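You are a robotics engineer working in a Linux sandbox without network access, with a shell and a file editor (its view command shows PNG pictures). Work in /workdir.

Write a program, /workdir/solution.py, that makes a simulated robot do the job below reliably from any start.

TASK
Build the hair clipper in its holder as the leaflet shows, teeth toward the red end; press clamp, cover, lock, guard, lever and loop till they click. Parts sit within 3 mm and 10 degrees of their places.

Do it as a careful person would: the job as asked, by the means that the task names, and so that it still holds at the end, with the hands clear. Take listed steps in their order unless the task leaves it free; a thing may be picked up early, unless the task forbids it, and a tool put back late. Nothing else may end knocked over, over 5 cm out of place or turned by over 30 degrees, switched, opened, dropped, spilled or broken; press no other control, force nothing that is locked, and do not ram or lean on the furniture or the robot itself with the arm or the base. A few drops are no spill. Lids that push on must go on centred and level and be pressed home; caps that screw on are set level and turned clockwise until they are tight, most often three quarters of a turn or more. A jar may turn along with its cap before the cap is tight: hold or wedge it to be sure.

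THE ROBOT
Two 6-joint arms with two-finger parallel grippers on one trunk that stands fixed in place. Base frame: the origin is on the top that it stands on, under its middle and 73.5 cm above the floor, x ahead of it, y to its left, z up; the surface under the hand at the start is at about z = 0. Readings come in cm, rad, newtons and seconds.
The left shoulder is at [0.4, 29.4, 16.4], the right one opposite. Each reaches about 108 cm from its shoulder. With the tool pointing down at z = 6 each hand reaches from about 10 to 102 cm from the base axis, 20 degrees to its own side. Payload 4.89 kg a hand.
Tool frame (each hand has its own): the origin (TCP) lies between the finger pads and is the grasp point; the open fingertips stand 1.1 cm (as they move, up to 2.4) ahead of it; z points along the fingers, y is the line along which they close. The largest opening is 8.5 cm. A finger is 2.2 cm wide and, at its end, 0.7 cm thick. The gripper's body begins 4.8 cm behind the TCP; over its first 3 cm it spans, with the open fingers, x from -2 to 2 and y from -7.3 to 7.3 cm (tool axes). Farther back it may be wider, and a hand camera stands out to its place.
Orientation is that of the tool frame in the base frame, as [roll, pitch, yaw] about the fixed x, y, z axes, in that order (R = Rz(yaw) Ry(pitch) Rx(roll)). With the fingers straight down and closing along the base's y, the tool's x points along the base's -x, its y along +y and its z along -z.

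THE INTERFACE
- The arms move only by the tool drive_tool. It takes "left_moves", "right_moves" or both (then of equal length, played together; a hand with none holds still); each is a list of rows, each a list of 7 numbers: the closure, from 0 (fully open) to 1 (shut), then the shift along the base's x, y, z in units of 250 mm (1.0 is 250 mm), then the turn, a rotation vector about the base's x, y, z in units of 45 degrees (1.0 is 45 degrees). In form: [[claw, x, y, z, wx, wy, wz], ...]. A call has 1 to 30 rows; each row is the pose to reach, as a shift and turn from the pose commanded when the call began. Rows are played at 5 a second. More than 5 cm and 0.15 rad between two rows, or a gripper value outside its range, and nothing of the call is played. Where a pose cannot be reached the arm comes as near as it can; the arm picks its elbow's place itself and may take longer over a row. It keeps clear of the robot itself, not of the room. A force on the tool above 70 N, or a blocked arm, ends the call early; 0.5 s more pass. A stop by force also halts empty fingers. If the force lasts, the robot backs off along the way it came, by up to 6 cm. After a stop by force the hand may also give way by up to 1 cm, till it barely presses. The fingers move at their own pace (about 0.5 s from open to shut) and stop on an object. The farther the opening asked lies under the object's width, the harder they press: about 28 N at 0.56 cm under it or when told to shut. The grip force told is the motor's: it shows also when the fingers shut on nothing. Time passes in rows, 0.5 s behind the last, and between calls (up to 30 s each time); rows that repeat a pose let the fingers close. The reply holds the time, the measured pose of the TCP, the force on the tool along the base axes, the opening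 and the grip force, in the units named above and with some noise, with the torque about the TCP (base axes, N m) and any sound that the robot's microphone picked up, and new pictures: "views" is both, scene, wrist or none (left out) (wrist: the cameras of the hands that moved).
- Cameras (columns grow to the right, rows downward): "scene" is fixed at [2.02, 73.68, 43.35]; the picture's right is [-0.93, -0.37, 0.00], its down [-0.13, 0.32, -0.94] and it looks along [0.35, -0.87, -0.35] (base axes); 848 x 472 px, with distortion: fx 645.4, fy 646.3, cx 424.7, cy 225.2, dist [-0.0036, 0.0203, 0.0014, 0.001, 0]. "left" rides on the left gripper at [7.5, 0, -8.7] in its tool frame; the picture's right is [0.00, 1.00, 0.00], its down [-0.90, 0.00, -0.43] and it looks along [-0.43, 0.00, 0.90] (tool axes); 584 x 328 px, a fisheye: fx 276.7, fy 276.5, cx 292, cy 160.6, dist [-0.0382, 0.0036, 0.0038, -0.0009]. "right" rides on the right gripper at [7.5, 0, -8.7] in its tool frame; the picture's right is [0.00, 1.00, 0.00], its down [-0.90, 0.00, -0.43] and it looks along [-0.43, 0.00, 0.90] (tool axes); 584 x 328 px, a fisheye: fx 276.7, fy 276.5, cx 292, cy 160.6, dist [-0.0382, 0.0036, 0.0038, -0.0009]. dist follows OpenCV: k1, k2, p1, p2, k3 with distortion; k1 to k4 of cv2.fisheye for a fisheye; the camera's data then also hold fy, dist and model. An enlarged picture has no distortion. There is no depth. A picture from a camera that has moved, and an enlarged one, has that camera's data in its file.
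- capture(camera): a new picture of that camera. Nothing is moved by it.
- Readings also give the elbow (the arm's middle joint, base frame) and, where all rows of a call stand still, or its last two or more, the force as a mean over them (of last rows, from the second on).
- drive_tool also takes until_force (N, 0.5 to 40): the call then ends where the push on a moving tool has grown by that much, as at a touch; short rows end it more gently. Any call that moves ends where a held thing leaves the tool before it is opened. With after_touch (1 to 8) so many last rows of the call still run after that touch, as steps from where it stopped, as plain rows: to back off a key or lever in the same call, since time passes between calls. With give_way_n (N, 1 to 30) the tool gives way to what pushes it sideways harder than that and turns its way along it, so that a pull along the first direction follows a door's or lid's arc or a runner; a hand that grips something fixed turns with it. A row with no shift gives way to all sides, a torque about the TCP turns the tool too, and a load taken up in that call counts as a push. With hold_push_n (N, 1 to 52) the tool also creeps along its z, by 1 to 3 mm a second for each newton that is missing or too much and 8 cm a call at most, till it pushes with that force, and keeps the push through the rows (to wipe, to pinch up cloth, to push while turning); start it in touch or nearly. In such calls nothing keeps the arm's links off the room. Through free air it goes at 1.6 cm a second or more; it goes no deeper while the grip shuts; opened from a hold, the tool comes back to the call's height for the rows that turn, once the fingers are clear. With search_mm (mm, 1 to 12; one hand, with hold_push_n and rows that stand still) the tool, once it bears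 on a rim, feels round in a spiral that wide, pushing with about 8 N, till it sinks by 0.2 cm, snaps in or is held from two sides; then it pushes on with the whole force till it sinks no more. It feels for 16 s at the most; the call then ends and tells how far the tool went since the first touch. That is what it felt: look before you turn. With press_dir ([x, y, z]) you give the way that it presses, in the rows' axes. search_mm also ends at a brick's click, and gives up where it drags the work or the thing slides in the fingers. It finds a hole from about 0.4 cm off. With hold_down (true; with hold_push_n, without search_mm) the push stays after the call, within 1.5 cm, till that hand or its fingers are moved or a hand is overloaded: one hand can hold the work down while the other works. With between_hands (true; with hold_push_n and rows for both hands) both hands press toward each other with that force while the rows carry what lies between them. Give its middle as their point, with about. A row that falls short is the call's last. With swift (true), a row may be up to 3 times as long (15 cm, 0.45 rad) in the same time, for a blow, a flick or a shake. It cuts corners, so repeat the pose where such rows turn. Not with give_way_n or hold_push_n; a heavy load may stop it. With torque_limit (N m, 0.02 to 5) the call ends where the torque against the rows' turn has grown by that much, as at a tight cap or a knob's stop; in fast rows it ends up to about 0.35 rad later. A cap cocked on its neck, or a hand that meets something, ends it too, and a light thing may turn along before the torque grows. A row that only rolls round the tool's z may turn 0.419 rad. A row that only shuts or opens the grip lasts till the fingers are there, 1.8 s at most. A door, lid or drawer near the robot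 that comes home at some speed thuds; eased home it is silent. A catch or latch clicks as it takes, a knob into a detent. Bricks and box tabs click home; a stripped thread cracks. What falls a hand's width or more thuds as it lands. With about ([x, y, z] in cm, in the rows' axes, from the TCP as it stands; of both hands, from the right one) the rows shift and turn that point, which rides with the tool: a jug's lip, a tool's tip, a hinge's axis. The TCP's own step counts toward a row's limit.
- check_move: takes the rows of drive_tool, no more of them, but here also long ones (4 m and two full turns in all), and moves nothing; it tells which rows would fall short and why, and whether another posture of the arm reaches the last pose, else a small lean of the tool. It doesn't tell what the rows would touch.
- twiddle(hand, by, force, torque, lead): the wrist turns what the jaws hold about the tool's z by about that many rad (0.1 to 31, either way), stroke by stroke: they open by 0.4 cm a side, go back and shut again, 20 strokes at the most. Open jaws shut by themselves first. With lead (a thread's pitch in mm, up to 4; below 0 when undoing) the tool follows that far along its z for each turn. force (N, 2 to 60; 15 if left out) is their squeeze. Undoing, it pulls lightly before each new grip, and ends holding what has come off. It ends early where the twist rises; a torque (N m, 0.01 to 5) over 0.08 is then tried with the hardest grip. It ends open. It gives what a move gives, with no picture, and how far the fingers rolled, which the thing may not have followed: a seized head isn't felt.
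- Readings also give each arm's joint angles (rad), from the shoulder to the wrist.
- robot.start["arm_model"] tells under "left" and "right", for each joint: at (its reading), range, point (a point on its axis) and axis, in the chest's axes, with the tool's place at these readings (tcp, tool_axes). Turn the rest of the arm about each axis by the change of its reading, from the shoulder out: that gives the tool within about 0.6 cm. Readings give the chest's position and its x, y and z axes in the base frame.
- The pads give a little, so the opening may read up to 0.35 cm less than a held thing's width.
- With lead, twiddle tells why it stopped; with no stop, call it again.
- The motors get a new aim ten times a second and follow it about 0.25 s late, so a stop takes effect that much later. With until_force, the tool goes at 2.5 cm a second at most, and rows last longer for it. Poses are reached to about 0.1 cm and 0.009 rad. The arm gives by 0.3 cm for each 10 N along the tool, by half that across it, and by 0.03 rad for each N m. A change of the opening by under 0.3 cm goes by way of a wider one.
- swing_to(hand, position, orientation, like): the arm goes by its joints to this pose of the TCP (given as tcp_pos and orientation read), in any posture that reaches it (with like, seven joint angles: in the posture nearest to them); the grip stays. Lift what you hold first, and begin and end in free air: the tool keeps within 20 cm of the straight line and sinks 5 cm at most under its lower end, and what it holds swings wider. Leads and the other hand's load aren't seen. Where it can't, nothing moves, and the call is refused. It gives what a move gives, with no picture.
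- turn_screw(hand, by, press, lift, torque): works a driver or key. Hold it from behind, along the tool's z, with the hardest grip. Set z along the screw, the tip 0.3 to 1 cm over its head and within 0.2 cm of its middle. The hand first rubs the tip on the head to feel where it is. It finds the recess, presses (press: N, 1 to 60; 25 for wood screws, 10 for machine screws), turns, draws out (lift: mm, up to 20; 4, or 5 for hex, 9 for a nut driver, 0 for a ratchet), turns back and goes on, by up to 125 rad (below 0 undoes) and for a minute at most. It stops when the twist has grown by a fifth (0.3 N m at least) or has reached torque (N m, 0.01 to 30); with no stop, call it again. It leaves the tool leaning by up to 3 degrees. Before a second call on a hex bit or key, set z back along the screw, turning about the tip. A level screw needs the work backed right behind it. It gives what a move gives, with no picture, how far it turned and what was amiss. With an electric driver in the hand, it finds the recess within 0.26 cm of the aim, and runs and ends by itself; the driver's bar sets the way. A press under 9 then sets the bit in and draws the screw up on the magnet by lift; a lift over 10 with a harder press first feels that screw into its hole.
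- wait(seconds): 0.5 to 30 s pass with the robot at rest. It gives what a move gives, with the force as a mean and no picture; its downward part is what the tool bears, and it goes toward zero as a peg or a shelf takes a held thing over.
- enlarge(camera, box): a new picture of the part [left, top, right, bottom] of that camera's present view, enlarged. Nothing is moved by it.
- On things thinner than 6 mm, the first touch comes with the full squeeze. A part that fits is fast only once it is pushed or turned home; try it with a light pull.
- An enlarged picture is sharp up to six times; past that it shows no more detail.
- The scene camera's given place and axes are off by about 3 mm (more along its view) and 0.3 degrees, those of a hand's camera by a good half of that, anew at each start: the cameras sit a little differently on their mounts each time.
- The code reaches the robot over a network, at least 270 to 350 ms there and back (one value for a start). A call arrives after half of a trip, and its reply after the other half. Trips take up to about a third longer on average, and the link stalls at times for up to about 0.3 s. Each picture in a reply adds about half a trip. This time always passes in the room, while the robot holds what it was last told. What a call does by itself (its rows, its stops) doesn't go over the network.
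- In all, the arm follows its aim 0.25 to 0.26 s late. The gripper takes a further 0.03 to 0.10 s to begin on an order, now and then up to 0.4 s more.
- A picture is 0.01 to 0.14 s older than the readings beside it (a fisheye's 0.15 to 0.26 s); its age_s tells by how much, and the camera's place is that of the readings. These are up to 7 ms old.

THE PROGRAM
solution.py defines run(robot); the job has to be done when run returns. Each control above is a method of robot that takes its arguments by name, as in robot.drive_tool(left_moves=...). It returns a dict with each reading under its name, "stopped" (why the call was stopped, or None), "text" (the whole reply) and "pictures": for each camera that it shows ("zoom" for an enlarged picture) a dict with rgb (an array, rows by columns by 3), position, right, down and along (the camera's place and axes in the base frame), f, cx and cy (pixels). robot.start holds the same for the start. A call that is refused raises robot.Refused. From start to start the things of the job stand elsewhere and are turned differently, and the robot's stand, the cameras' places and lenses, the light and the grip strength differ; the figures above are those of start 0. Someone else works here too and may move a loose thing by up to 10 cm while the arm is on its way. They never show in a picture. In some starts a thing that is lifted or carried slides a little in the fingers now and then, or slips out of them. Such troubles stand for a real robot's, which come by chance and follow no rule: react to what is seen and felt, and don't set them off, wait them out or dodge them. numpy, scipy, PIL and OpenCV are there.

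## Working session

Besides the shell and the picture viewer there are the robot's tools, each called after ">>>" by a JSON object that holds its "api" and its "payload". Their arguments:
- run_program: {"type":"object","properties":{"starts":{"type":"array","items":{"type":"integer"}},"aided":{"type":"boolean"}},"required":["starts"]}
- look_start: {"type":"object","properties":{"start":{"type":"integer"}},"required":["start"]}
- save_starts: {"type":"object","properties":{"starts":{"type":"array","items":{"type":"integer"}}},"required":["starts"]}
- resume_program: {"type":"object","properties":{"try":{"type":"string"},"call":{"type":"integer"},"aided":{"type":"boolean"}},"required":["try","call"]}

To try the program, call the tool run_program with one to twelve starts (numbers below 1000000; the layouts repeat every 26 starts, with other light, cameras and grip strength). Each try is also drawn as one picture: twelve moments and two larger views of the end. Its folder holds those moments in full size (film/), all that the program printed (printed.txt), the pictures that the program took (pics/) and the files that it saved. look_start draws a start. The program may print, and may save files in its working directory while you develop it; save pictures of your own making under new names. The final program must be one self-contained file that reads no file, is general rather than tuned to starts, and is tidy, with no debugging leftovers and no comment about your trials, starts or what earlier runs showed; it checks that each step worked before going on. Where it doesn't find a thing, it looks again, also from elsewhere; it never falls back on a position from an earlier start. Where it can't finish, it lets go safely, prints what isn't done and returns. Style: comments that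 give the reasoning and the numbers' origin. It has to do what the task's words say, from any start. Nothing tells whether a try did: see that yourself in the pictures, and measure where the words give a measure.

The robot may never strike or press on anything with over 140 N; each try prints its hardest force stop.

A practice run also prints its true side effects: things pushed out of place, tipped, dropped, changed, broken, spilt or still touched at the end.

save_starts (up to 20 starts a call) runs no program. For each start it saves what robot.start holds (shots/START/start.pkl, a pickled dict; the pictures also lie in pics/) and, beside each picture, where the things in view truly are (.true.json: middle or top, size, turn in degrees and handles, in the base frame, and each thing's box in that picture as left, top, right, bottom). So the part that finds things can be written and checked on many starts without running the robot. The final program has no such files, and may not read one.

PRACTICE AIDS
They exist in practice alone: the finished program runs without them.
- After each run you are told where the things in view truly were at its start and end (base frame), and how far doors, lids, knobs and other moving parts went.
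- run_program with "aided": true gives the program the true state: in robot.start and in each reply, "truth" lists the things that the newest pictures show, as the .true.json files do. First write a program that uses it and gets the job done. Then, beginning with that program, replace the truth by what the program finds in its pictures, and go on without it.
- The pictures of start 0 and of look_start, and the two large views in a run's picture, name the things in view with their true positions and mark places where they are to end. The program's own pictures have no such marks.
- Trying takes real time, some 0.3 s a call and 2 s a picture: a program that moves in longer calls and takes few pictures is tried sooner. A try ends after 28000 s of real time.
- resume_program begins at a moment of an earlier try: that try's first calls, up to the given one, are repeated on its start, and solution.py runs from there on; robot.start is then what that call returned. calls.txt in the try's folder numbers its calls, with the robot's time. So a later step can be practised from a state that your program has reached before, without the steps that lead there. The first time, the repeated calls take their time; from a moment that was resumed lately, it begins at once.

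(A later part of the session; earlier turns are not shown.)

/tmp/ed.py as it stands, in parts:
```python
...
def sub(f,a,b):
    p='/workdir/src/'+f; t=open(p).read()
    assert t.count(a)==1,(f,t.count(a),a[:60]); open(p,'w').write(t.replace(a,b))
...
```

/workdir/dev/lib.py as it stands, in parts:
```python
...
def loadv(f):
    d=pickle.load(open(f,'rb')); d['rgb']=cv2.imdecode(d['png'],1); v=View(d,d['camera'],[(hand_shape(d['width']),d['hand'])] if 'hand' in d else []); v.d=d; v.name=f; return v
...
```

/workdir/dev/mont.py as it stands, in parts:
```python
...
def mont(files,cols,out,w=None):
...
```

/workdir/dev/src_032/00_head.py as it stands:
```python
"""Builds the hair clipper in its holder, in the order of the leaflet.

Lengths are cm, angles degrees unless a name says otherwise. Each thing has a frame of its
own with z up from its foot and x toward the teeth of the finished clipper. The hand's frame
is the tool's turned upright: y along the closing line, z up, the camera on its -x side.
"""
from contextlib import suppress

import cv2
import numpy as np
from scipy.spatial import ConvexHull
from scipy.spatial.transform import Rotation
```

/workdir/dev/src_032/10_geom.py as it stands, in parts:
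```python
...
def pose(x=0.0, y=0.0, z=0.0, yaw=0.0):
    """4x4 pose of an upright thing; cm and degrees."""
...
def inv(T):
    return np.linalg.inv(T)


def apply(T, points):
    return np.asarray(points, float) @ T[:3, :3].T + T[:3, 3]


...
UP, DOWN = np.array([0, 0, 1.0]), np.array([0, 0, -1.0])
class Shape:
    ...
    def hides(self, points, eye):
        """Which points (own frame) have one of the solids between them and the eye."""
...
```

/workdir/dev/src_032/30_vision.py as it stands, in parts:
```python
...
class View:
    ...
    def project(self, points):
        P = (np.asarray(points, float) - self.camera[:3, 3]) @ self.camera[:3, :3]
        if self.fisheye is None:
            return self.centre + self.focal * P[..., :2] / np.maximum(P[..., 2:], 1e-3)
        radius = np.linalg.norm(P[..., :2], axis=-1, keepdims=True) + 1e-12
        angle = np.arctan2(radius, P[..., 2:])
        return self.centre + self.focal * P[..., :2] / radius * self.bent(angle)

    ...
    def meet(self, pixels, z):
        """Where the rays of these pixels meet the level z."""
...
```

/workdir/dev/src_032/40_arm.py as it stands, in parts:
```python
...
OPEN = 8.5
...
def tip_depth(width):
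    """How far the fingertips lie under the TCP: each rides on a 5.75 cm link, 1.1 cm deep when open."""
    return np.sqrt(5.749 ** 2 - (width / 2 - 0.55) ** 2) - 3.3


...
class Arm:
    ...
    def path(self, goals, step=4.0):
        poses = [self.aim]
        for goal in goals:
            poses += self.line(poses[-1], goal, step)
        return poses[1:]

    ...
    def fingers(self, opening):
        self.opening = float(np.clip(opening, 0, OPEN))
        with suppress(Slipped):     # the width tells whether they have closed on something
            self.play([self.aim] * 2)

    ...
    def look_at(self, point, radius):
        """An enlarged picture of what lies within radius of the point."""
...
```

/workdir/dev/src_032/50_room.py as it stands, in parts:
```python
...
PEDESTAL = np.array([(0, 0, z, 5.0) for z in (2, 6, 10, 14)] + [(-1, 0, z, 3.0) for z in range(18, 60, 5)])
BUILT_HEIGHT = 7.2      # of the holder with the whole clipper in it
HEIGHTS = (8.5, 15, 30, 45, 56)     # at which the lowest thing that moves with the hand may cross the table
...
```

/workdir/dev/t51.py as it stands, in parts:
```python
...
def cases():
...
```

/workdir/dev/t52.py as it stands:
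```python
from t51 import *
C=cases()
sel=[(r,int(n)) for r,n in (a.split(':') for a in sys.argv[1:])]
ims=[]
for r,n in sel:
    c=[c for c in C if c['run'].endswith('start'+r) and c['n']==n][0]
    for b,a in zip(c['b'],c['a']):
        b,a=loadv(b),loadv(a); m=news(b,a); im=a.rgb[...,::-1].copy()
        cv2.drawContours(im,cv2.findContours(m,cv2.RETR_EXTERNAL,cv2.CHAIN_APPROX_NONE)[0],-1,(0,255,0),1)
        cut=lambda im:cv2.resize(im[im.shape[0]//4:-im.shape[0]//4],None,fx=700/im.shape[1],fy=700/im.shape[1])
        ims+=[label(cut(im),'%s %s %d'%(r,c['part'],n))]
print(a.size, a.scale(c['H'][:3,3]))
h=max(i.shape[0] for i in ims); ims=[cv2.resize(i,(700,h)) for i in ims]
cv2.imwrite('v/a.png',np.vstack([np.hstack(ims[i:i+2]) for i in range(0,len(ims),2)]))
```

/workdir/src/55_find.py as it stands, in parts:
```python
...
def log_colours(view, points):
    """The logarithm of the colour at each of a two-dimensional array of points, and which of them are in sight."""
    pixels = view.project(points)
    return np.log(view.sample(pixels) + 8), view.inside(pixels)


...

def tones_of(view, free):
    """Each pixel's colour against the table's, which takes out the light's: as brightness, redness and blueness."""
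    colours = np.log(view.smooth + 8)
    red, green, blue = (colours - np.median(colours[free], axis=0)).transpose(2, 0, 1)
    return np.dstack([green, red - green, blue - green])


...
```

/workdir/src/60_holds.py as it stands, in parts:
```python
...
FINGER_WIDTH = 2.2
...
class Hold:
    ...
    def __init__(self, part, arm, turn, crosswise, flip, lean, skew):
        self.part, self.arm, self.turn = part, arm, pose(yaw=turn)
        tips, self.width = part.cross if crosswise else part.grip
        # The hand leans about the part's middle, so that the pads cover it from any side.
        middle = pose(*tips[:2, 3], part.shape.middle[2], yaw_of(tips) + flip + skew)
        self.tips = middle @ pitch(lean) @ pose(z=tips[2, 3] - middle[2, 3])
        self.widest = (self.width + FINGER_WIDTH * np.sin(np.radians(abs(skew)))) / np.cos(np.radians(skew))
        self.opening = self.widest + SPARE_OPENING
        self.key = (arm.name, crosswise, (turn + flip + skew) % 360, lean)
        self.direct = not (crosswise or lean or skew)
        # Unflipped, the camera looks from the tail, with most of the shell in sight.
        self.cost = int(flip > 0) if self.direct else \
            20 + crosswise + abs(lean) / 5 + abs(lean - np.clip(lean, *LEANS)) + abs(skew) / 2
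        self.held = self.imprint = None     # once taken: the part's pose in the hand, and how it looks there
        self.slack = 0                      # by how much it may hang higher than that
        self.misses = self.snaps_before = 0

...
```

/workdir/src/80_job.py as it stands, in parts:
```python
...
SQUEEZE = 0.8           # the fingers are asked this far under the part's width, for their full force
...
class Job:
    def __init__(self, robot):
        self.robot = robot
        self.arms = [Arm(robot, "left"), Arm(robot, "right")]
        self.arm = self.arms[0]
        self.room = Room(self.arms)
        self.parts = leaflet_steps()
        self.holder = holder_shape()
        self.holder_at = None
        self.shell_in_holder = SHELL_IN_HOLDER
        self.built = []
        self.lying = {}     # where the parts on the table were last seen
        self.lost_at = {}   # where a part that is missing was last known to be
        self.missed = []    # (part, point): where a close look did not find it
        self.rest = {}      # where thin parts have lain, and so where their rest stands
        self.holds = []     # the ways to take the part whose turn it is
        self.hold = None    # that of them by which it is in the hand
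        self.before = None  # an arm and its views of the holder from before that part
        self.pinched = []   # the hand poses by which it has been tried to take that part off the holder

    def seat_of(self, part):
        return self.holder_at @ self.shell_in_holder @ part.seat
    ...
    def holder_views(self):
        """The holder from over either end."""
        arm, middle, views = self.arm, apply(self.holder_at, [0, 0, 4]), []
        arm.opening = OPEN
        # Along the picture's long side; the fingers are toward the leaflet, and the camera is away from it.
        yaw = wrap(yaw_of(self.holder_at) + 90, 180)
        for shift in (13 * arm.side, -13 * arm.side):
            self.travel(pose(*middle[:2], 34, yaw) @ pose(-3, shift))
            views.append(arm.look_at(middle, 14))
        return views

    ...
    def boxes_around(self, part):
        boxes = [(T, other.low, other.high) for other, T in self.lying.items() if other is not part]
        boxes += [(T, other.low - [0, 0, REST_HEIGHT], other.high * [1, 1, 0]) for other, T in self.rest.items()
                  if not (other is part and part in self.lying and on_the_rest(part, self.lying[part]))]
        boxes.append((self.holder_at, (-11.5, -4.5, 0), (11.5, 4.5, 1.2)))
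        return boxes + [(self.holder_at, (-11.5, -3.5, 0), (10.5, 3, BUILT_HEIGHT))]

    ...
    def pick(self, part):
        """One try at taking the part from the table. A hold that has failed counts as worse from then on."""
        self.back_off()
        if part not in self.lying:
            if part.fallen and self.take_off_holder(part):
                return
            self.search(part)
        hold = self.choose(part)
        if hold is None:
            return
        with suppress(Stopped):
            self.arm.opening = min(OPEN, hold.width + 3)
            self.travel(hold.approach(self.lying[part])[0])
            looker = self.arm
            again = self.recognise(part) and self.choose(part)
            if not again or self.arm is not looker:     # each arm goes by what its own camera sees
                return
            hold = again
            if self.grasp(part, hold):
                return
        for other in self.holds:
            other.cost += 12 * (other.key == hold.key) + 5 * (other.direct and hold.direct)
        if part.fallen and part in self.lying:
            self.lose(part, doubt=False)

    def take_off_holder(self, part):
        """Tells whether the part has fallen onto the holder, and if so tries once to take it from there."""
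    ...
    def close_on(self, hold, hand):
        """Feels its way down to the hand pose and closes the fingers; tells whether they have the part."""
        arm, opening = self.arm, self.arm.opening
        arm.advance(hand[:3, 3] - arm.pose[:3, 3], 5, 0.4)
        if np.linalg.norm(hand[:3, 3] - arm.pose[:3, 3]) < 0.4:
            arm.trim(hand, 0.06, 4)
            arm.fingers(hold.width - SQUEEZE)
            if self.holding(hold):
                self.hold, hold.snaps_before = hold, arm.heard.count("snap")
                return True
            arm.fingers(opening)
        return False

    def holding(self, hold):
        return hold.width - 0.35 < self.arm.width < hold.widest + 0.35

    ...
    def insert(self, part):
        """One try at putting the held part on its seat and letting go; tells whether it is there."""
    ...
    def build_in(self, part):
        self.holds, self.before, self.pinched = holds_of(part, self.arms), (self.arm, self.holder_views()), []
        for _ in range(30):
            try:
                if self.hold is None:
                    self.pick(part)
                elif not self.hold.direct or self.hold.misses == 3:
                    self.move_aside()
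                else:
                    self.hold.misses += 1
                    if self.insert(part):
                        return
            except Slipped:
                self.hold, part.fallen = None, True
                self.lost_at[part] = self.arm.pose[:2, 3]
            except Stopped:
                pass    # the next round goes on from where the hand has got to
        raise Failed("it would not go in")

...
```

View /workdir/v/a.png

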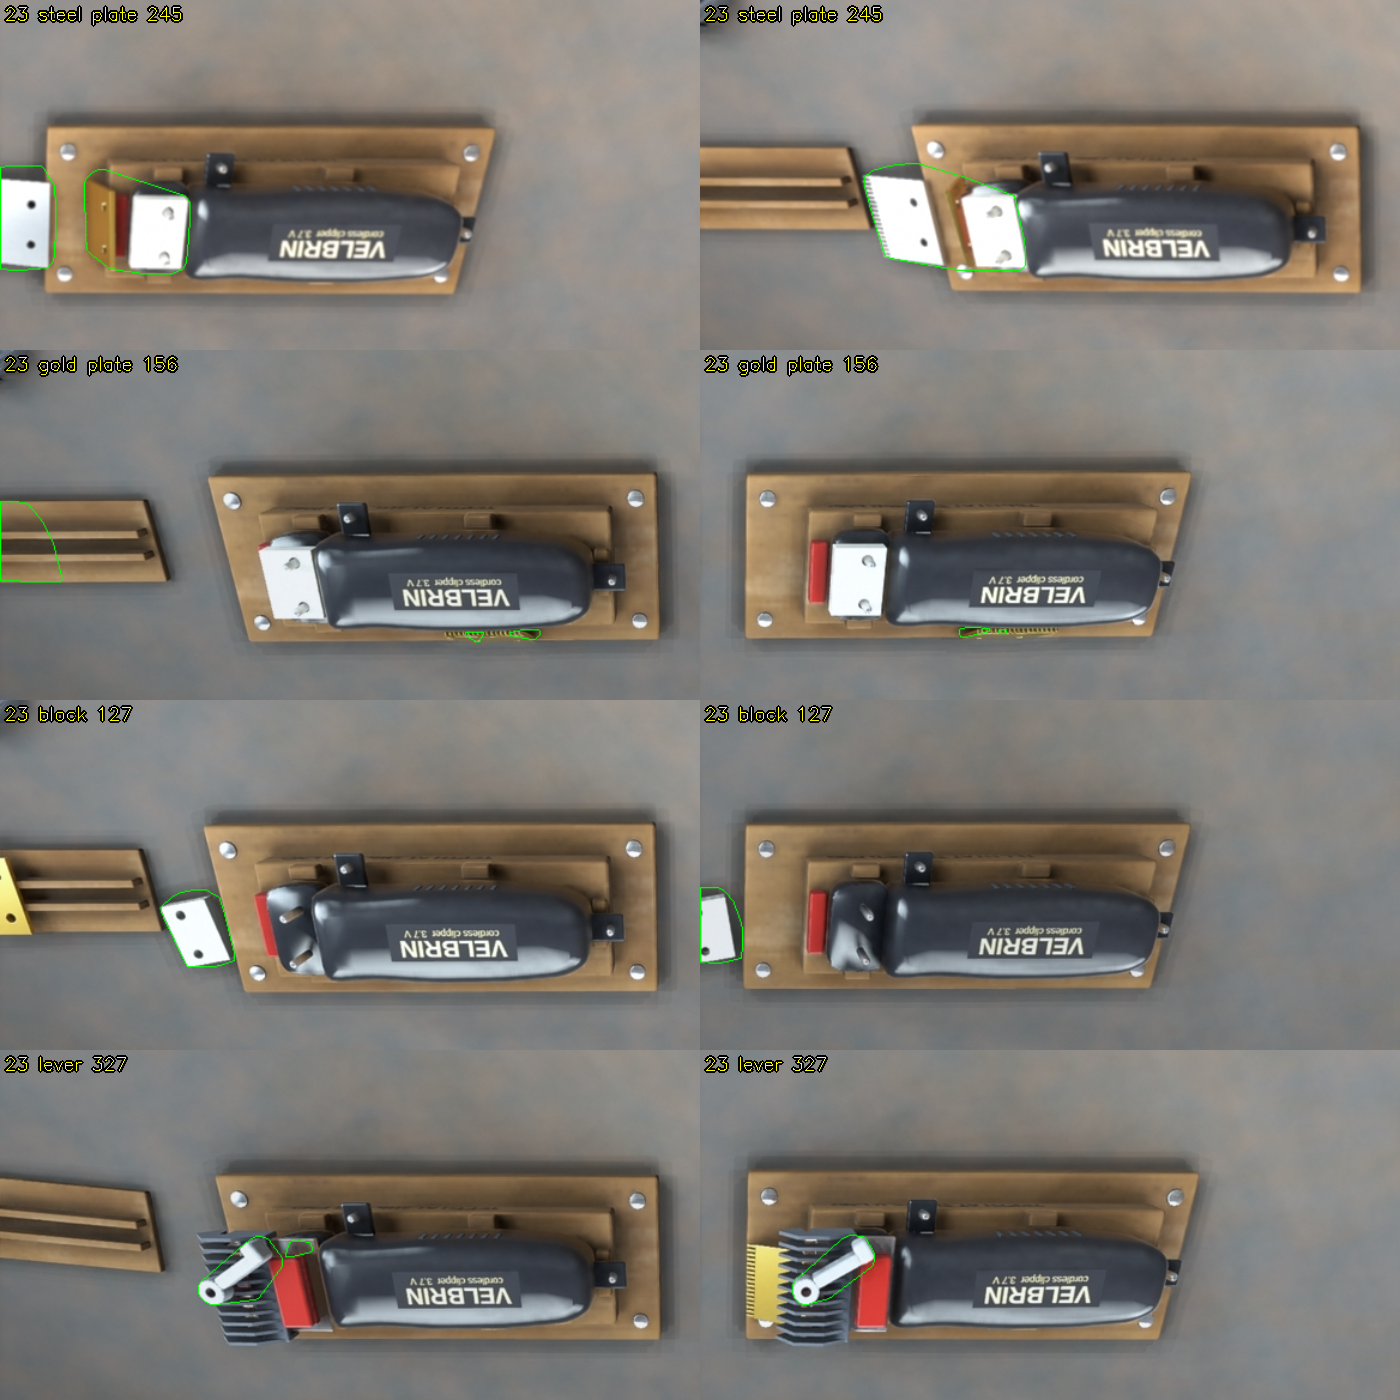

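```bash
cd /workdir && python3 dev/t52.py 4:33 23:31 20:62 23:341; dev/pl 033_start23 150 | sed -n '/== lever/,$p' | head -30;  dev/pl 033_start4 150 | head -24; dev/pl 033_start23 150 | head -12
```

```text
[584 584] 15.282773884877088
== lever t 2958 call 1270
 DROPPED from [9. 0.1 8.5] t 3002 call 1292
 perched ([ 7.6, -1. , 6.9]), 305) truth ([ 7.9, -1.1, 7.6]), 'tilt', 3) views 322 327
 pinch False yaw 45 span 1.9 w 3.09 tips 7.16 short 0.01 cost 3.4 call 1304
 perched ([6.9, 0.2, 7.2]), 308) truth ([7.1, 0.1, 7.6]), 'tilt', 3) views 322 329
 pinch False yaw 75 span 2.6 w 3.82 tips 7.16 short 0.04 cost 2.5 call 1322
 perched ([5.3, 0.6, 7.6]), 290) truth ([5.4, 0.8, 7.7]), 'tilt', 0) views 322 331
 pinch False yaw -75 span 2.4 w 3.68 tips 7.16 short -0.04 cost 0.3 call 1336
 perched ([3.9, 0.4, 7.3]), 252) truth ([3.9, 0.5, 7.1]), 'tilt', 10) views 322 333
 [3134 1347] heard: pop [-1.2, 5.2, 3.4] 0.79
 pinch False yaw -45 span 2.5 w 3.76 tips 7.04 short 0.05 cost 1.3 call 1348
 perched ([3.7, 0.4, 7. ]), 454) truth ([3.3, 0.3, 7.1]), 'tilt', 0) views 322 335
 pinch False yaw -15 span 3.0 w 4.28 tips 6.49 short 0.09 cost 0.6 call 1360
 perched ([3.2, 0.2, 6.6]), 312) truth ([3.1, 0.4, 7.1]), 'tilt', 0) views 322 337
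 pinch False yaw 15 span 2.6 w 3.83 tips 6.35 short 0.18 cost 1.6 call 1377
 perched ([ 3. , -0.1, 6.7]), 373) truth ([ 3. , -0.1, 7.1]), 'tilt', 0) views 322 339
 pinch False yaw 15 span 2.1 w 3.29 tips 6.35 short 0.17 cost 0.4 call 1389
 perched ([ 3.4, -1. , 6.6]), 433) truth ([ 3.2, -1.4, 7.1]), 'tilt', 0) views 322 341
 pinch False yaw 45 span 3.1 w 4.32 tips 6.35 short 0.17 cost 2.5 call 1401
 perched ([ 2.9, -1.3, 6.8]), 327) truth ([ 3.1, -1.4, 7.1]), 'tilt', 0) views 322 343
 search at [33.6, -7.6, 7.1] err [-29.2 -7.2] -7 tilt 0 est 90
 recognise False q 0.01 truth [33.6, -7.6, 7.1] yaw 130.0 tilt 0
 perched ([ 2.9, -1.3, 6.5]), 296) truth ([ 3.1, -1.4, 7.1]), 'tilt', 0) views 322 355
 search at [33.6, -7.6, 7.1] err [-24.3 -6.3] 178 tilt 0 est 90
 recognise False q 0.01 truth [33.6, -7.6, 7.1] yaw 130.0 tilt 0
 perched ([ 3.3, -1.1, 6.3]), 346) truth ([ 3.1, -1.4, 7.1]), 'tilt', 0) views 322 367
 search at [33.6, -7.6, 7.1] err [-32.7 3.2] -122 tilt 0 est 90
 [3471 1462] right WFS: row 18, 19 (row 18:  the robot's body; short by 0.9 cm and 0.0 rad
 [3471 1463] right WFS: row 25, 26, 27 (row 25:  the robot's body; short by 0.4 cm and 0.0 rad
 recognise False q 0.27 truth [33.6, -7.6, 7.1] yaw 130.0 tilt 0
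== slider t 214 call 70
 DROPPED from [-4.3 -0.6 8.5] t 272 call 94
 perched ([-6.6, -0.7, 4.2]), 120) truth ([-6.6, -0.6, 4. ]), 'tilt', 90) views 026 031
 pinch False yaw 90 span 1.7 w 2.87 tips 4.60 short 0.14 cost 3.7 call 109
 perched ([-6.1, -0.7, 3.8]), 119) truth ([-6.2, -0.6, 4. ]), 'tilt', 90) views 026 033
 pinch False yaw -30 span 1.7 w 2.99 tips 4.97 short -0.07 cost 7.7 call 124
 perched ([-6. , -0.7, 3.4]), 122) truth ([-6.2, -0.6, 4. ]), 'tilt', 90) views 026 035
 pinch False yaw 60 span 1.8 w 3.05 tips 4.60 short 0.00 cost 8.5 call 137
 perched ([-6.1, -0.6, 3.4]), 124) truth ([-6.2, -0.6, 4. ]), 'tilt', 90) views 026 037
 pinch False yaw -60 span 1.9 w 3.03 tips 4.97 short 0.05 cost 9.9 call 155
 perched ([-6.4, -0.7, 3.9]), 123) truth ([-6.3, -0.6, 4. ]), 'tilt', 90) views 026 039
 pinch False yaw -0 span 2.0 w 3.19 tips 4.60 short 0.06 cost 7.3 call 170
 perched ([-6.3, -0.7, 3.8]), 122) truth ([-6.3, -0.6, 4. ]), 'tilt', 90) views 026 041
 pinch False yaw 30 span 1.9 w 3.11 tips 4.97 short 0.04 cost 7.9 call 180
 perched ([-6.2, -0.7, 3.5]), 125) truth ([-6.3, -0.6, 4. ]), 'tilt', 90) views 026 043
 pinch False yaw 90 span 1.8 w 2.99 tips 4.60 short -0.05 cost 8.0 call 193
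 perched ([-6.2, -0.7, 3.9]), 123) truth ([-6.2, -0.6, 4. ]), 'tilt', 90) views 026 045
 pinch False yaw -60 span 2.0 w 3.19 tips 4.60 short 0.07 cost 6.1 call 204
 perched ([-6.2, -0.7, 3.7]), 134) truth ([-6.2, -0.6, 4. ]), 'tilt', 90) views 026 047
 truth in seat [-5.56 -0.53 -0.28] yaw 108 tilt 90 [3.4, 4.6]
Stopped: it is nowhere to be seen. Not built in: slider, board, motor, battery, clamp, cover, block, gold plate, steel plate, lock, guard, lever, loop
== slider t 210 call 73
 DROPPED from [-1.8 1.1 8.5] t 250 call 96
 perched ([-4.2, -0.5, 3.6]), 134) truth ([-4.1, -0.6, 4.3]), 'tilt', 0) views 026 031
 pinch False yaw 90 span 2.1 w 3.30 tips 4.23 short 0.04 cost 5.9 call 108
 perched ([-4.5, -0.5, 3.6]), 132) truth ([-4.3, -0.6, 4.3]), 'tilt', 0) views 026 033
 pinch True yaw -0 span 1.5 w 0.59 tips 4.60 short 0.04 cost 6.6 call 121
 moved aside [26. -0.1 3.7] lean 0 t 330 call 126
 recognise True q 0.85 at [26.0, -0.2, 0.9] err [-0. -0.] -0 tilt 0 est 0
 grasp ('left', False, 90, 0) w 1.16
 truth in seat [-0.03 -0.07 0.02] yaw 180 tilt 0 [3.4, 5.2]
== board t 382 call 154
 DROPPED from [3.7 2. 8.5] t 420 call 176
```

View /workdir/v/a.png

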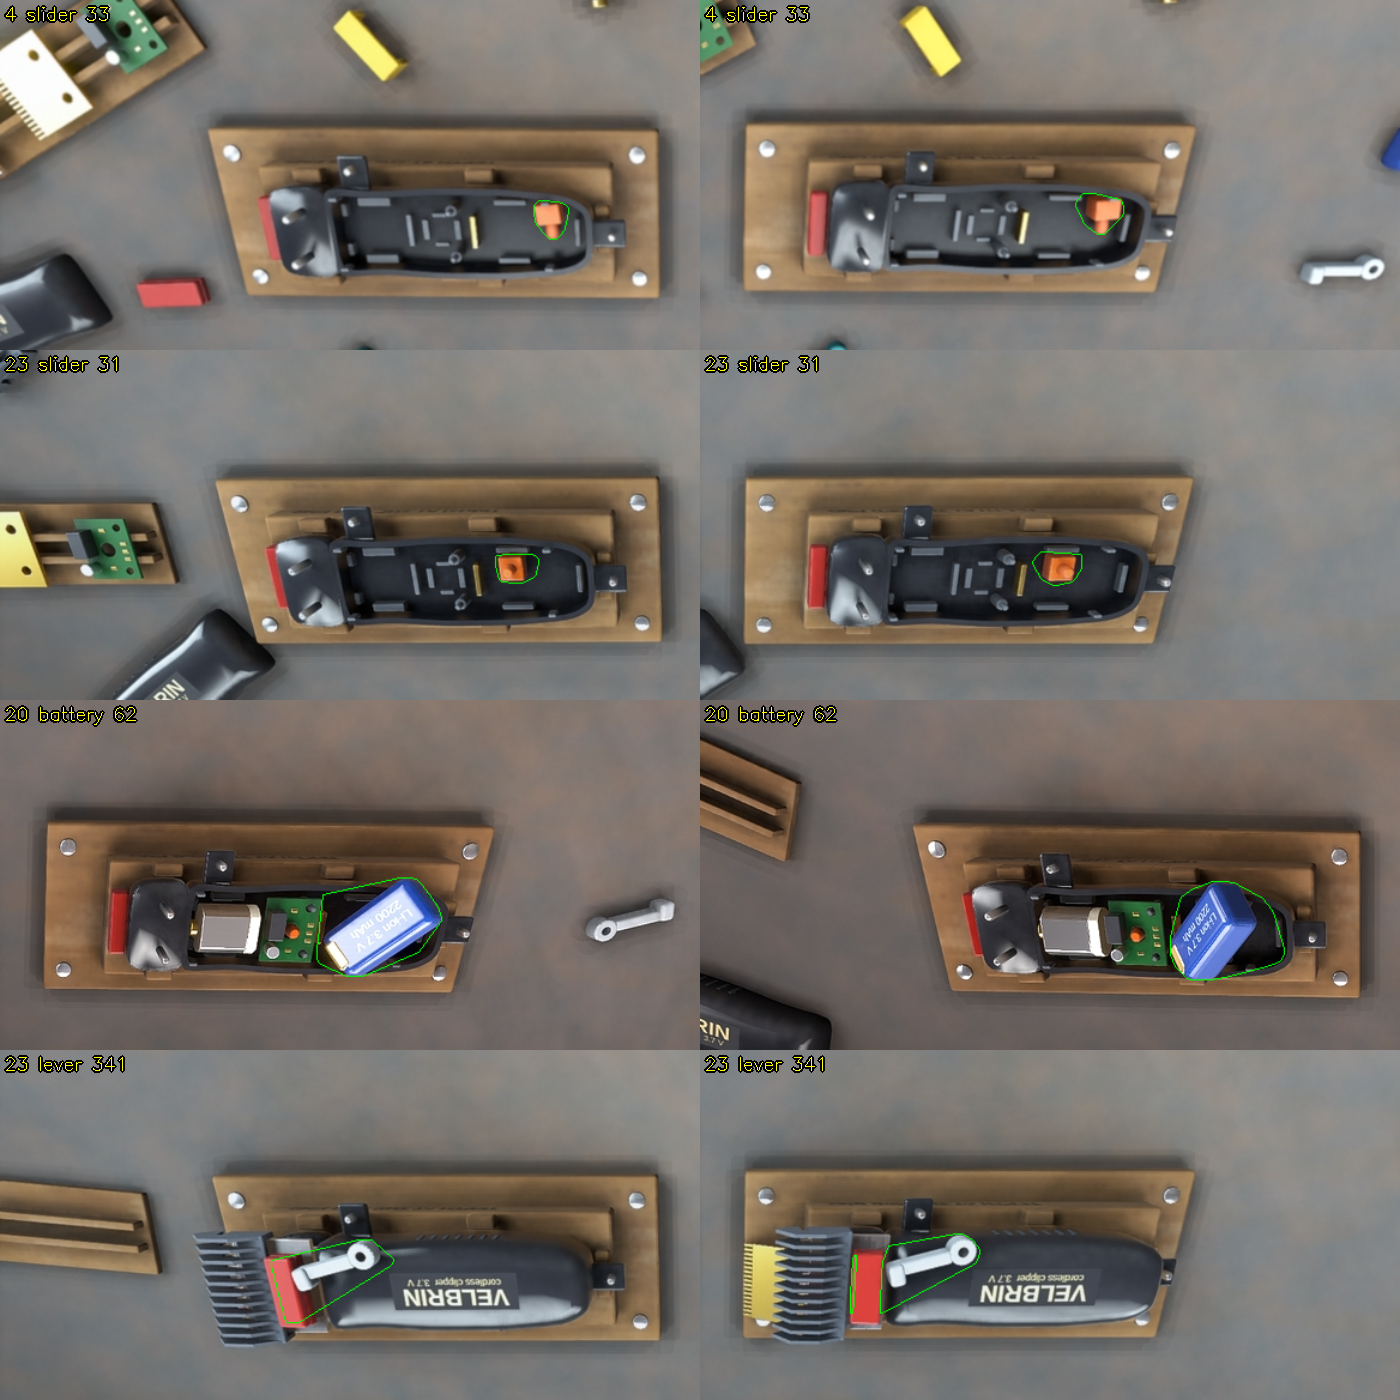

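```bash
cd /workdir && cat > dev/t53.py <<'E'
from t51 import *
from scipy import ndimage
P=dict(dark=0.7,light=0.25,hue=0.2,k=8)
def news(before, after):
    pixels = np.dstack(np.meshgrid(*(np.arange(n) for n in after.size)))
    mix=np.array([[0,1,0],[1,-1,0],[0,-1,1]],np.float32).T
    old, new = log_colours(before, after.meet(pixels, 4))[0]@mix, np.log(after.smooth + 8)@mix
    play = np.ones((5, 5))
    mask = ((new > cv2.dilate(old, play) + (P['light'],P['hue'],P['hue'])) | (new < cv2.erode(old, play) - (P['dark'],P['hue'],P['hue']))).any(2)
    mask = cv2.morphologyEx(mask.astype(np.uint8), cv2.MORPH_CLOSE, np.ones((9, 9)))
    mask = cv2.morphologyEx(mask, cv2.MORPH_OPEN, np.ones((3, 3)))
    for outline in cv2.findContours(mask, cv2.RETR_EXTERNAL, cv2.CHAIN_APPROX_SIMPLE)[0]:
        cv2.fillConvexPoly(mask, cv2.convexHull(outline), 1)
    return mask
def perched(befores, afters, holder_at):
    grid = apply(holder_at, np.mgrid[0.2:9:0.15, -20:20:0.15, -12:12:0.15].transpose(1, 2, 3, 0)[..., [1,2,0]])
    both = np.min([[cv2.remap(mask, level, None, cv2.INTER_NEAREST) for level in view.project(grid).astype(np.float32)]
                   for mask, view in zip(map(news, befores, afters), afters)], axis=0)
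    labels, count = ndimage.label(both)
    best=[]
    for label in range(1,count+1):
        body=labels==label
        share=body.sum((1,2))/(afters[0].camera[2,3]-grid[:,0,0,2])**2
        level=round(np.average(np.arange(len(share)),weights=(share/share.max())**P['k']))
        section=grid[level][body[level]]
        if len(section) > len(best) and (np.abs(apply(inv(holder_at), section.mean(0))[:2]) < (12.5, 5.5)).all():
            best = section
    return best if len(best) > 20 else None
if __name__=='__main__':
    for a in sys.argv[1:]:
        k,v=a.split('='); P[k]=float(v)
    seen=set(); ims=[]; errs=[]
    for c in cases():
        key=(c['run'],c['part'],tuple(c['truth'].round(0)))
        if key in seen and not (c['run'].endswith('16') and c['n'] in (168,170,194,212)): continue
        seen.add(key)
        b,a=[loadv(f) for f in c['b']],[loadv(f) for f in c['a']]; t0=time.time()
        s=perched(b,a,c['H']); on=(np.abs(c['truth'][:2])<(12.5,5.5)).all()
        m=None if s is None else apply(inv(c['H']),s.mean(0))
        if on or s is not None:
            print(c['run'][9:],c['part'],c['n'],c['truth'],c['tilt'],'ON' if on else 'off',None if s is None else ((m-c['truth']).round(1),len(s)),'%.1fs'%(time.time()-t0))
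            if on and s is not None: errs.append(m-c['truth'])
            for bb,aa in zip(b,a):
                im=aa.rgb[...,::-1].copy(); cv2.drawContours(im,cv2.findContours(news(bb,aa),cv2.RETR_EXTERNAL,cv2.CHAIN_APPROX_NONE)[0],-1,(0,255,0),1)
                p=aa.project(apply(c['H'],c['truth'] if on else m)); ims.append(label(cv2.resize(cv2.getRectSubPix(im,(150,150),tuple(map(float,p))),(175,175)),'%s %d'%(c['run'][9:],c['n'])))
    print(np.mean(errs,0),np.std(errs,0)); mont(ims,8,'v/a.png')
E
python3 dev/t53.py
```

```text
13 lock 92 [5.  0.3 6.7] 25 ON (array([ 0.1,  0. , -0.1]), 297) 0.6s
13 lever 118 [ 1.2 -1.   7.1] 0 ON (array([ 0., -0., -0.]), 226) 0.5s
13 lever 120 [1.4 0.1 7.1] 0 ON (array([ 0.7, -0.1, -0. ]), 147) 0.5s
16 lock 95 [ 6.8 -0.1  6.7] 18 ON (array([-0. ,  0.1, -0.2]), 259) 0.5s
16 lever 168 [ 6.6 14.6  0.5] 177 off (array([  2.5, -15.6,   6.3]), 72) 0.6s
16 lever 170 [ 6.6 14.6  0.5] 177 off (array([  2.2, -16.1,   6.8]), 56) 0.6s
16 lever 194 [ 6.6 14.6  0.5] 177 off (array([  0.9, -11.3,   0.2]), 43) 0.6s
16 lever 212 [ 6.6 14.6  0.5] 177 off (array([  1.1, -12.7,  -0. ]), 236) 0.6s
20 motor 50 [2.9 0.1 4.9] 26 ON (array([-0.2, -0.3, -0. ]), 433) 0.6s
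20 battery 62 [-4.5 -0.4  5.7] 44 ON (array([ 0. , -0. , -0.1]), 651) 0.6s
20 clamp 77 [6.  1.1 5.2] 90 ON (array([-0.1, -0.2, -0. ]), 286) 0.6s
23 slider 31 [-4.1 -0.6  4.3] 0 ON (array([-0. , -0. , -0.2]), 113) 0.5s
23 gold plate 156 [-2.6  3.6  2.9] 64 ON None 0.8s
23 steel plate 245 [13.3  0.6  0.8] 18 off (array([-6.3, -0.6,  3.7]), 649) 0.8s
23 steel plate 253 [13.5  0.6  0.8] 17 off (array([-6. , -0. ,  2.6]), 642) 0.8s
23 steel plate 255 [13.6  0.6  0.2] 0 off (array([-5.9, -0. ,  3. ]), 622) 0.7s
23 lever 327 [ 7.9 -1.1  7.6] 3 ON (array([0. , 0.1, 0.1]), 208) 0.6s
23 lever 329 [7.1 0.1 7.6] 3 ON (array([-0. ,  0. , -0.2]), 241) 0.6s
23 lever 331 [5.4 0.8 7.7] 0 ON (array([ 0. , -0.2, -0. ]), 242) 0.7s
23 lever 333 [3.9 0.5 7.1] 10 ON (array([0., 0., 0.]), 218) 0.7s
23 lever 335 [3.3 0.3 7.1] 0 ON (array([0.6, 0.1, 0.3]), 378) 0.7s
23 lever 341 [ 3.2 -1.4  7.1] 0 ON (array([0.5, 0.4, 0.4]), 397) 0.8s
4 slider 31 [-6.6 -0.6  4. ] 90 ON (array([ 0.1, -0.1,  0.1]), 119) 0.7s
4 slider 33 [-6.2 -0.6  4. ] 90 ON (array([ 0. , -0.1,  0.2]), 114) 0.7s
6 lock 96 [ 5.9 -0.6  7. ] 0 ON (array([-0.3, -0. , -0.2]), 333) 0.7s
6 lever 130 [ 4.5 -1.2  6.7] 115 ON (array([-0.1, -0.1, -0.2]), 246) 0.7s
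[ 0.077 -0.019 -0.003] [0.241 0.128 0.181]
```

View /workdir/v/a.png

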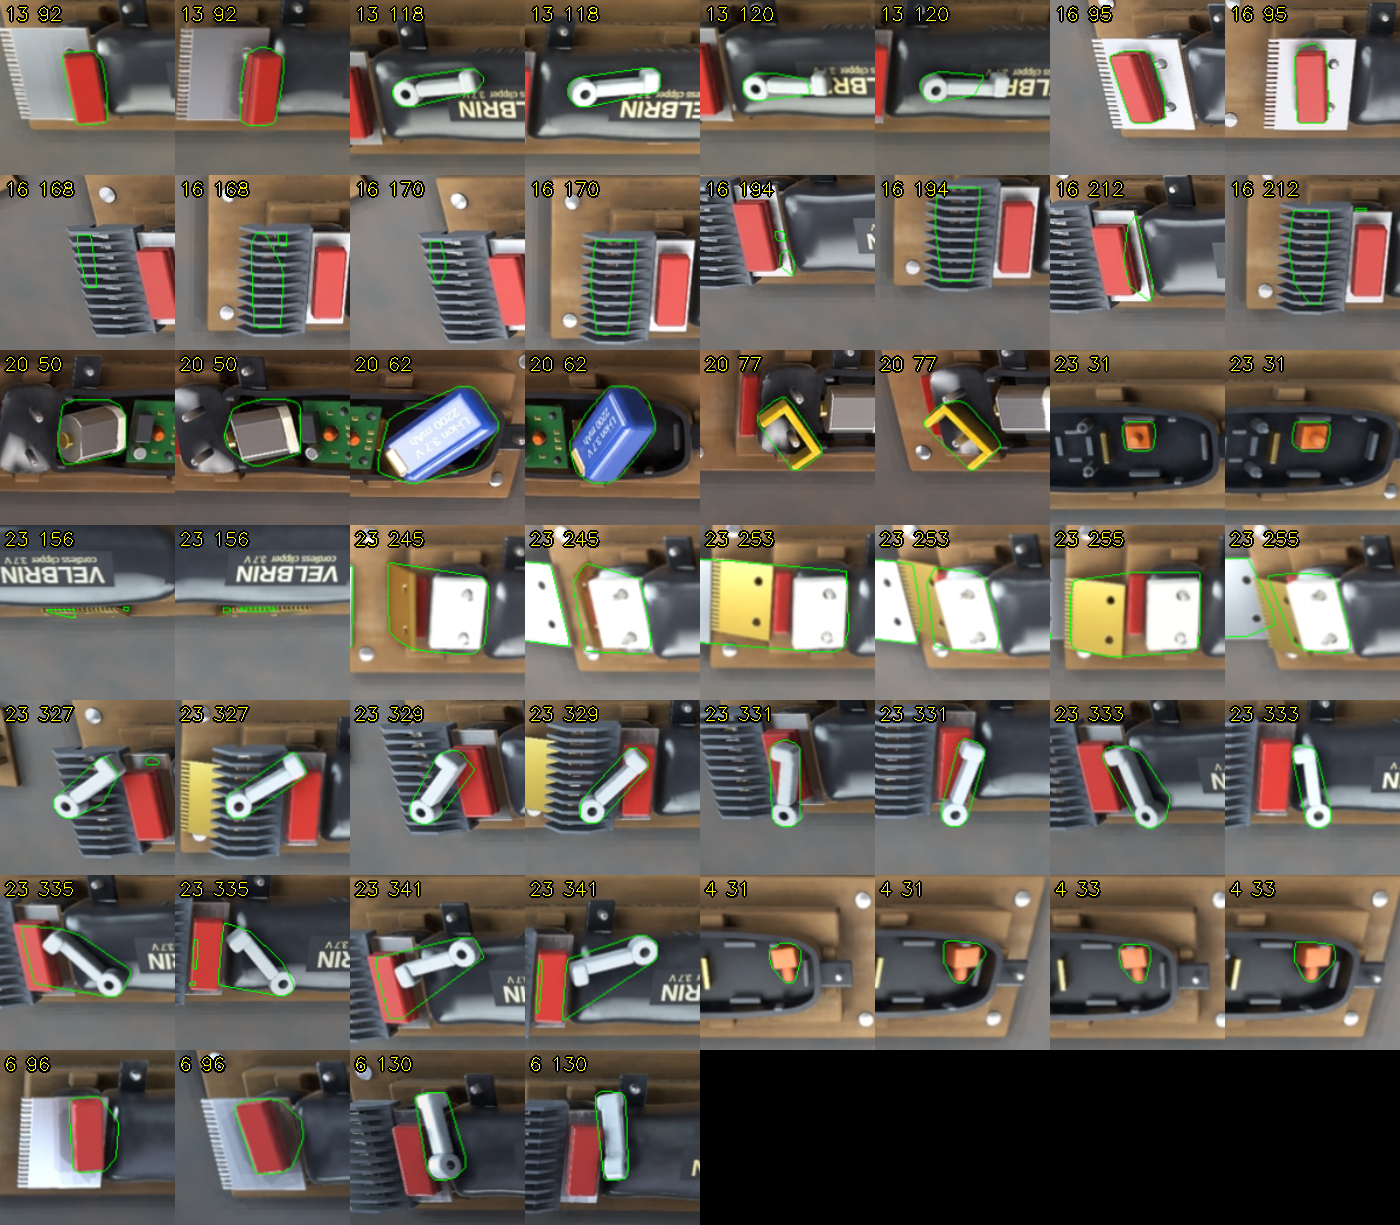

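```bash
cd /workdir && cat dev/ed.py && cat > src/65_perched.py <<'E'
# ---------------------------------------------------------------- a part that has fallen onto the holder

NARROWEST = 0.7         # the lever's bar: no part is thinner where it can be pinched


def news(before, after):
    """Which pixels of the later of two views from one pose show a thing that was not there."""
    pixels = np.dstack(np.meshgrid(*(np.arange(n) for n in after.size)))
    old, new = tones_in(log_colours(before, after.meet(pixels, 4))[0]), tones_in(np.log(after.smooth + 8))
    # Two pixels of play, as the poses differ by 0.1 cm. A shadow takes up to half of the light, and keeps the hue.
    play = np.ones((5, 5))
    changed = (new > cv2.dilate(old, play) + (0.25, 0.2, 0.2)) | (new < cv2.erode(old, play) - (0.7, 0.2, 0.2))
    mask = cv2.morphologyEx(changed.any(2).astype(np.uint8), cv2.MORPH_CLOSE, np.ones((9, 9)))
    mask = cv2.morphologyEx(mask, cv2.MORPH_OPEN, np.ones((3, 3)))
    for outline in cv2.findContours(mask, cv2.RETR_EXTERNAL, cv2.CHAIN_APPROX_SIMPLE)[0]:
        cv2.fillConvexPoly(mask, cv2.convexHull(outline), 1)
    return mask


def perched(befores, afters, holder_at):
    """The level section through the middle of what is new on the holder, as points; None if there is nothing.
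    Seen from two sides, a thing covers the same points best at the level of its middle."""
    grid = apply(holder_at, np.mgrid[-20:20:0.15, -12:12:0.15, 0.2:9:0.15].T)
    covered = [[cv2.remap(mask, level, None, cv2.INTER_NEAREST) for level in view.project(grid).astype(np.float32)]
               for mask, view in zip(map(news, befores, afters), afters)]
    labels, count = ndimage.label(np.min(covered, axis=0))
    sections = []
    for body in (labels == label for label in range(1, count + 1)):
        share = body.sum((1, 2)) / (afters[0].camera[2, 3] - grid[:, 0, 0, 2]) ** 2     # as seen from the camera
        level = round(np.average(np.arange(len(share)), weights=(share / share.max()) ** 8))
        section = grid[level][body[level]]
        # Half a square cm at least, and over the holder's foot or leaning on it.
        if len(section) > 20 and (np.abs(apply(inv(holder_at), section.mean(0))[:2]) < np.add(HOLDER_FOOT, 1)).all():
            sections.append(section)
    return max(sections, key=len, default=None)


class Pinch(Hold):
    """A grip from above on a part of which only a section is known. place: a level frame in that section.
    floor: points on top of what the part lies on; the fingertips stay over them."""

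    def __init__(self, part, arm, place, section, floor):
        super().__init__(part, arm, 0, False, 0, 0, 0)
        x, y, _ = apply(inv(place), section).T
        low, high = (end(y[np.abs(x) <= max(FINGER_WIDTH / 2, np.abs(x).min())]) for end in (np.min, np.max))
        place = place @ pose(y=(low + high) / 2)
        # The section comes out about 0.5 cm too wide, and the part may turn as the fingers close.
        self.narrowest, self.width, self.widest = NARROWEST, max(NARROWEST, high - low - 0.5), high - low
        self.opening, self.direct, self.slack = min(OPEN, self.widest + 0.8), False, part.shape.reach / 3
        x, y, z = apply(inv(place), floor).T
        swept = (np.abs(x) < FINGER_WIDTH / 2 + 0.1) & (np.abs(y) < self.opening / 2 + 0.8)
        tips = max(-0.5, 0.1 + z[swept].max())
        self.at = place @ pose(z=tips + tip_depth(self.width))
        self.held = inv(self.at) @ place @ pose(*-part.shape.middle - [0, 0, self.slack])
        # Best are fingertips that reach deep, across the part's narrow side and near its middle.
        self.cost = 5 * tips + self.widest + 1.5 * np.linalg.norm(place[:3, 3] - section.mean(0))


def pinches_of(part, arm, section, solids):
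    """solids: the (shape, pose) pairs that the part may lie on."""
    floor = np.mgrid[-6:6:0.15, -6:6:0.15, 0:1].reshape(3, -1).T + section.mean(0) * [1, 1, 0]
    floor = floor[np.linalg.norm(floor[:, None, :2] - section[:, :2], axis=2).min(1) > 0.15]
    for step in 8 / 2 ** np.arange(1, 8):      # each point rises, by halving steps, for as long as it is covered
        floor[:, 2] += step * np.any([shape.hides(apply(inv(T), floor + [0, 0, step]), 1e4 * UP)
                                      for shape, T in solids], axis=0)
    return [Pinch(part, arm, pose(*section.mean(0), yaw) @ pose(shift), section, floor)
            for yaw in range(0, 360, 15) for shift in np.arange(-1.2, 1.3, 0.4)]


E
python3 - <<'E'
import sys; sys.path.insert(0,'dev')
from ed import *
sub('00_head.py','from scipy.spatial import ConvexHull','from scipy import ndimage\nfrom scipy.spatial import ConvexHull')
sub('55_find.py','''def tones_of(view, free):
    """Each pixel's colour against the table's, which takes out the light's: as brightness, redness and blueness."""
    colours = np.log(view.smooth + 8)
    red, green, blue = (colours - np.median(colours[free], axis=0)).transpose(2, 0, 1)
    return np.dstack([green, red - green, blue - green])
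''','''def tones_in(colours):
    """A picture's logarithmic colours as brightness, redness and blueness."""
    red, green, blue = colours.transpose(2, 0, 1)
    return np.dstack([green, red - green, blue - green])


def tones_of(view, free):
    """Each pixel's tone against the table's, which takes out the light's."""
    colours = np.log(view.smooth + 8)
    return tones_in(colours - np.median(colours[free], axis=0))
''')
sub('50_room.py','BUILT_HEIGHT = 7.2 ','HOLDER_FOOT = (11.5, 4.5)       # half of its length and width\nBUILT_HEIGHT = 7.2 ')
sub('60_holds.py','''        self.widest = (self.width + FINGER''','''        self.narrowest = self.width
        self.widest = (self.width + FINGER''')
sub('80_job.py','arm.fingers(hold.width - SQUEEZE)','arm.fingers(hold.narrowest - SQUEEZE)')
sub('80_job.py','return hold.width - 0.35 < self.arm.width','return hold.narrowest - 0.35 < self.arm.width')
sub('80_job.py','boxes.append((self.holder_at, (-11.5, -4.5, 0), (11.5, 4.5, 1.2)))','boxes.append((self.holder_at, -np.r_[HOLDER_FOOT, 0], np.r_[HOLDER_FOOT, 1.2]))')
sub('80_job.py','views.append(arm.look_at(middle, 14))','views.append(arm.look_at(middle, 17))')
sub('80_job.py','''            if part.fallen and self.take_off_holder(part):
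                return
''','''            if self.just_fallen and self.take_off_holder(part):
                return
            self.just_fallen = False
''')
sub('80_job.py','''        self.pinched = []   # the hand poses by which it has been tried to take that part off the holder
''','''        self.pinched = []   # the hand poses by which it has been tried to take that part off the holder
        self.just_fallen = False
''')
sub('80_job.py','self.hold, part.fallen = None, True','self.hold, part.fallen, self.just_fallen = None, True, True')
E
grep -n "def loop_shape" -A16 src/20_models.py; grep -n "def tumbled" -B22 -A22 src/10_geom.py; cat dev/exp7.py
```

```text
import re
def sub(f,a,b):
    p='/workdir/src/'+f; t=open(p).read()
    assert t.count(a)==1,(f,t.count(a),a[:60]); open(p,'w').write(t.replace(a,b))
def block(f,start,end,new):
    """replace from start marker up to (not including) end marker"""
    p='/workdir/src/'+f; t=open(p).read()
    assert t.count(start)==1,(f,t.count(start),start); i=t.index(start); j=len(t) if end is None else t.index(end,i+len(start))
    open(p,'w').write(t[:i]+new+t[j:])
178:def loop_shape():
179-    s = Shape(0.1)
180-    for x, outside, inside in ((0, 0.585, 0.234), (-1.435, 0.99, 0.64)):
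181-        s.rod(x, 0, outside, 0, 0.89, 0.08)
182-        s.hole(x, 0, inside, 0.89)
183-        s.hole(x, 0, inside, 0, DOWN)
184-    return s.finish()
185-
186-
128-        E = np.array(self.edges)
129-        count = np.maximum(1, np.round(np.linalg.norm(E[:, 3:6] - E[:, :3], axis=1) / E[:, 14])).astype(int)
130-        E, share = np.repeat(E, count, axis=0), np.concatenate([(np.arange(n) + 0.5) / n for n in count])
131-        self.points = E[:, :3] + (E[:, 3:6] - E[:, :3]) * share[:, None]
132-        self.tangents = unit(E[:, 3:6] - E[:, :3])
133-        self.n1, self.n2, self.radius, self.kind = E[:, 6:9], E[:, 9:12], E[:, 12], E[:, 13]
134-        self.hull = np.vstack(self.corners)
135-        self.middle = (self.hull.min(0) + self.hull.max(0)) / 2
136-        self.reach = np.linalg.norm(self.hull - self.middle, axis=1).max()
137-        cells = (np.array(list(np.ndindex(11, 11, 5))) - [5, 5, 2]) / [11, 11, 5]
138-        grid = self.middle + np.ptp(self.hull, axis=0) * cells
139-        self.inner = grid[np.any([(grid @ normals.T < offsets).all(1) for normals, offsets in self.solids], axis=0)]
140-        return self
141-
142-    def pivot(self, T):
143-        """A level frame at the middle of the shape at T."""
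144-        return pose(*apply(T, self.middle), yaw_of(T))
145-
146-    def stance(self, T):
147-        """T shifted to stand on the table with its middle over the origin."""
148-        return pose(*-apply(T, self.middle)[:2], -apply(T, self.hull)[:, 2].min()) @ T
149-
150:    def tumbled(self):
151-        """Its stances on a side, on an end and upside down: on faces of its hull that have its weight over them."""
152-        centre, faces = self.inner.mean(0), ConvexHull(self.hull).equations
153-        heights = -faces @ np.r_[centre, 1]
154-        feet = centre + heights[:, None] * faces[:, :3]
155-        stable = (np.c_[feet, np.ones(len(feet))] @ faces.T < 1e-3).all(1)
156-        for down in [(0, 0, 1), (0, 1, 0), (0, -1, 0), (1, 0, 0), (-1, 0, 0)]:
157-            k = np.argmax(stable * (faces[:, :3] @ down))
158-            # Nothing comes to rest with its weight three times as high as it need be.
159-            if faces[k, :3] @ down > 0.8 and (down[2] or heights[k] < 3 * heights.min()):
160-                axis = unit(np.cross(faces[k, :3], [1e-6, 0, -1]))
161-                yield self.stance(twist(np.r_[0, 0, 0, axis * np.arccos(np.clip(-faces[k, 2], -1, 1))]))
162-
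163-    def hides(self, points, eye):
164-        """Which points (own frame) have one of the solids between them and the eye."""
165-        ray = eye - points
166-        start = points + 0.03 * unit(ray)
167-        hidden = np.zeros(len(points), bool)
168-        for normals, offsets in self.solids:
169-            room, speed = offsets - start @ normals.T, ray @ normals.T
170-            t = room / np.where(np.abs(speed) < 1e-9, 1e-9, speed)
171-            enter = np.where(speed <= -1e-9, t, 0).max(1)
172-            leave = np.where(speed > -1e-9, t, 1).min(1)

def get_direct(self,part):
    self.holds=holds_of(part,self.arms)
    for _ in range(16):
        try:
            if self.hold is None: self.pick(part)
            elif not self.hold.direct: self.move_aside()
            else: return True
        except Slipped:
            print('  REAL SLIP'); self.hold,part.fallen=None,True; self.lost_at[part]=self.arm.pose[:2,3]
        except Stopped: pass
    return False
def xrun(self):
    rng=np.random.default_rng(int(abs(self.arms[0].pose[0,3])*1000)+D.get('seed',0)); P={p.name:p for p in self.parts}
    self.survey()
    for name in D['drop']:
        part=P[name]; D['part']=name; print('==',name,'t %.0f call %d'%(D['t'],D['calls']))
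        try:
            if self.hold is None and not get_direct(self,part): print('  RESULT',name,'no first grip'); continue
            part.taken_from=[np.zeros(3)]
            boxes=self.boxes_around(part); best=None
            for x in range(22,44,2):
                for y in range(-24,25,2):
                    g=min(min(gap_to_box(np.array([[x,y,0.5,0.]]),*b) for b in boxes),9)-.02*np.hypot(x-self.arm.pose[0,3],y-self.arm.pose[1,3])
                    if best is None or g>best[0]: best=(g,x,y)
            for _ in range(300):
                lean=np.radians(rng.choice(D.get('leans',[50,65,80])))*(np.array([0,1,0]) if rng.random()<.55 else np.array([rng.choice([-1,1]),0,0]))
                goal=pose(best[1],best[2],11,rng.uniform(-180,180))@twist(np.r_[0,0,0,lean])
                if self.room.clearance(self.arm,goal,OPEN).min()>1 and self.arm.can_reach(*self.room.route(self.arm,goal)): break
            else: goal=pose(best[1],best[2],11,yaw_of(self.arm.pose))
            with suppress(Slipped): self.travel(goal)
            self.arm.fingers(OPEN); self.hold=None; part.fallen=True; self.lost_at[part]=self.arm.pose[:2,3]
            print('  DROPPED at',goal[:2,3],np.degrees(lean).round(),'t %.0f call %d'%(D['t'],D['calls']))
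            ok=get_direct(self,part); t=D['truth'].get(NAMES[name])
            if ok:
                T=self.arm.pose@self.hold.held; print('  RESULT',name,'tilt',t['tilt'],'yaw err %.0f'%wrap(yaw_of(T)-t['yaw'],360/part.fold),'pos err',(apply(T,part.shape.middle)-t['centre']).round(1),'t %.0f'%D['t'])
                self.arm.fingers(self.hold.opening); self.lying[part]=T; self.hold=None
            else: print('  RESULT',name,'FAILED',t['centre'],t['tilt'])
        except (Failed,Stopped) as e:
            print('  RESULT',name,'FAILED',e,D['truth'].get(NAMES[name]))
        if self.hold is not None:
            with suppress(Failed,Stopped): self.move_aside()
    flush()
_run=xrun
```

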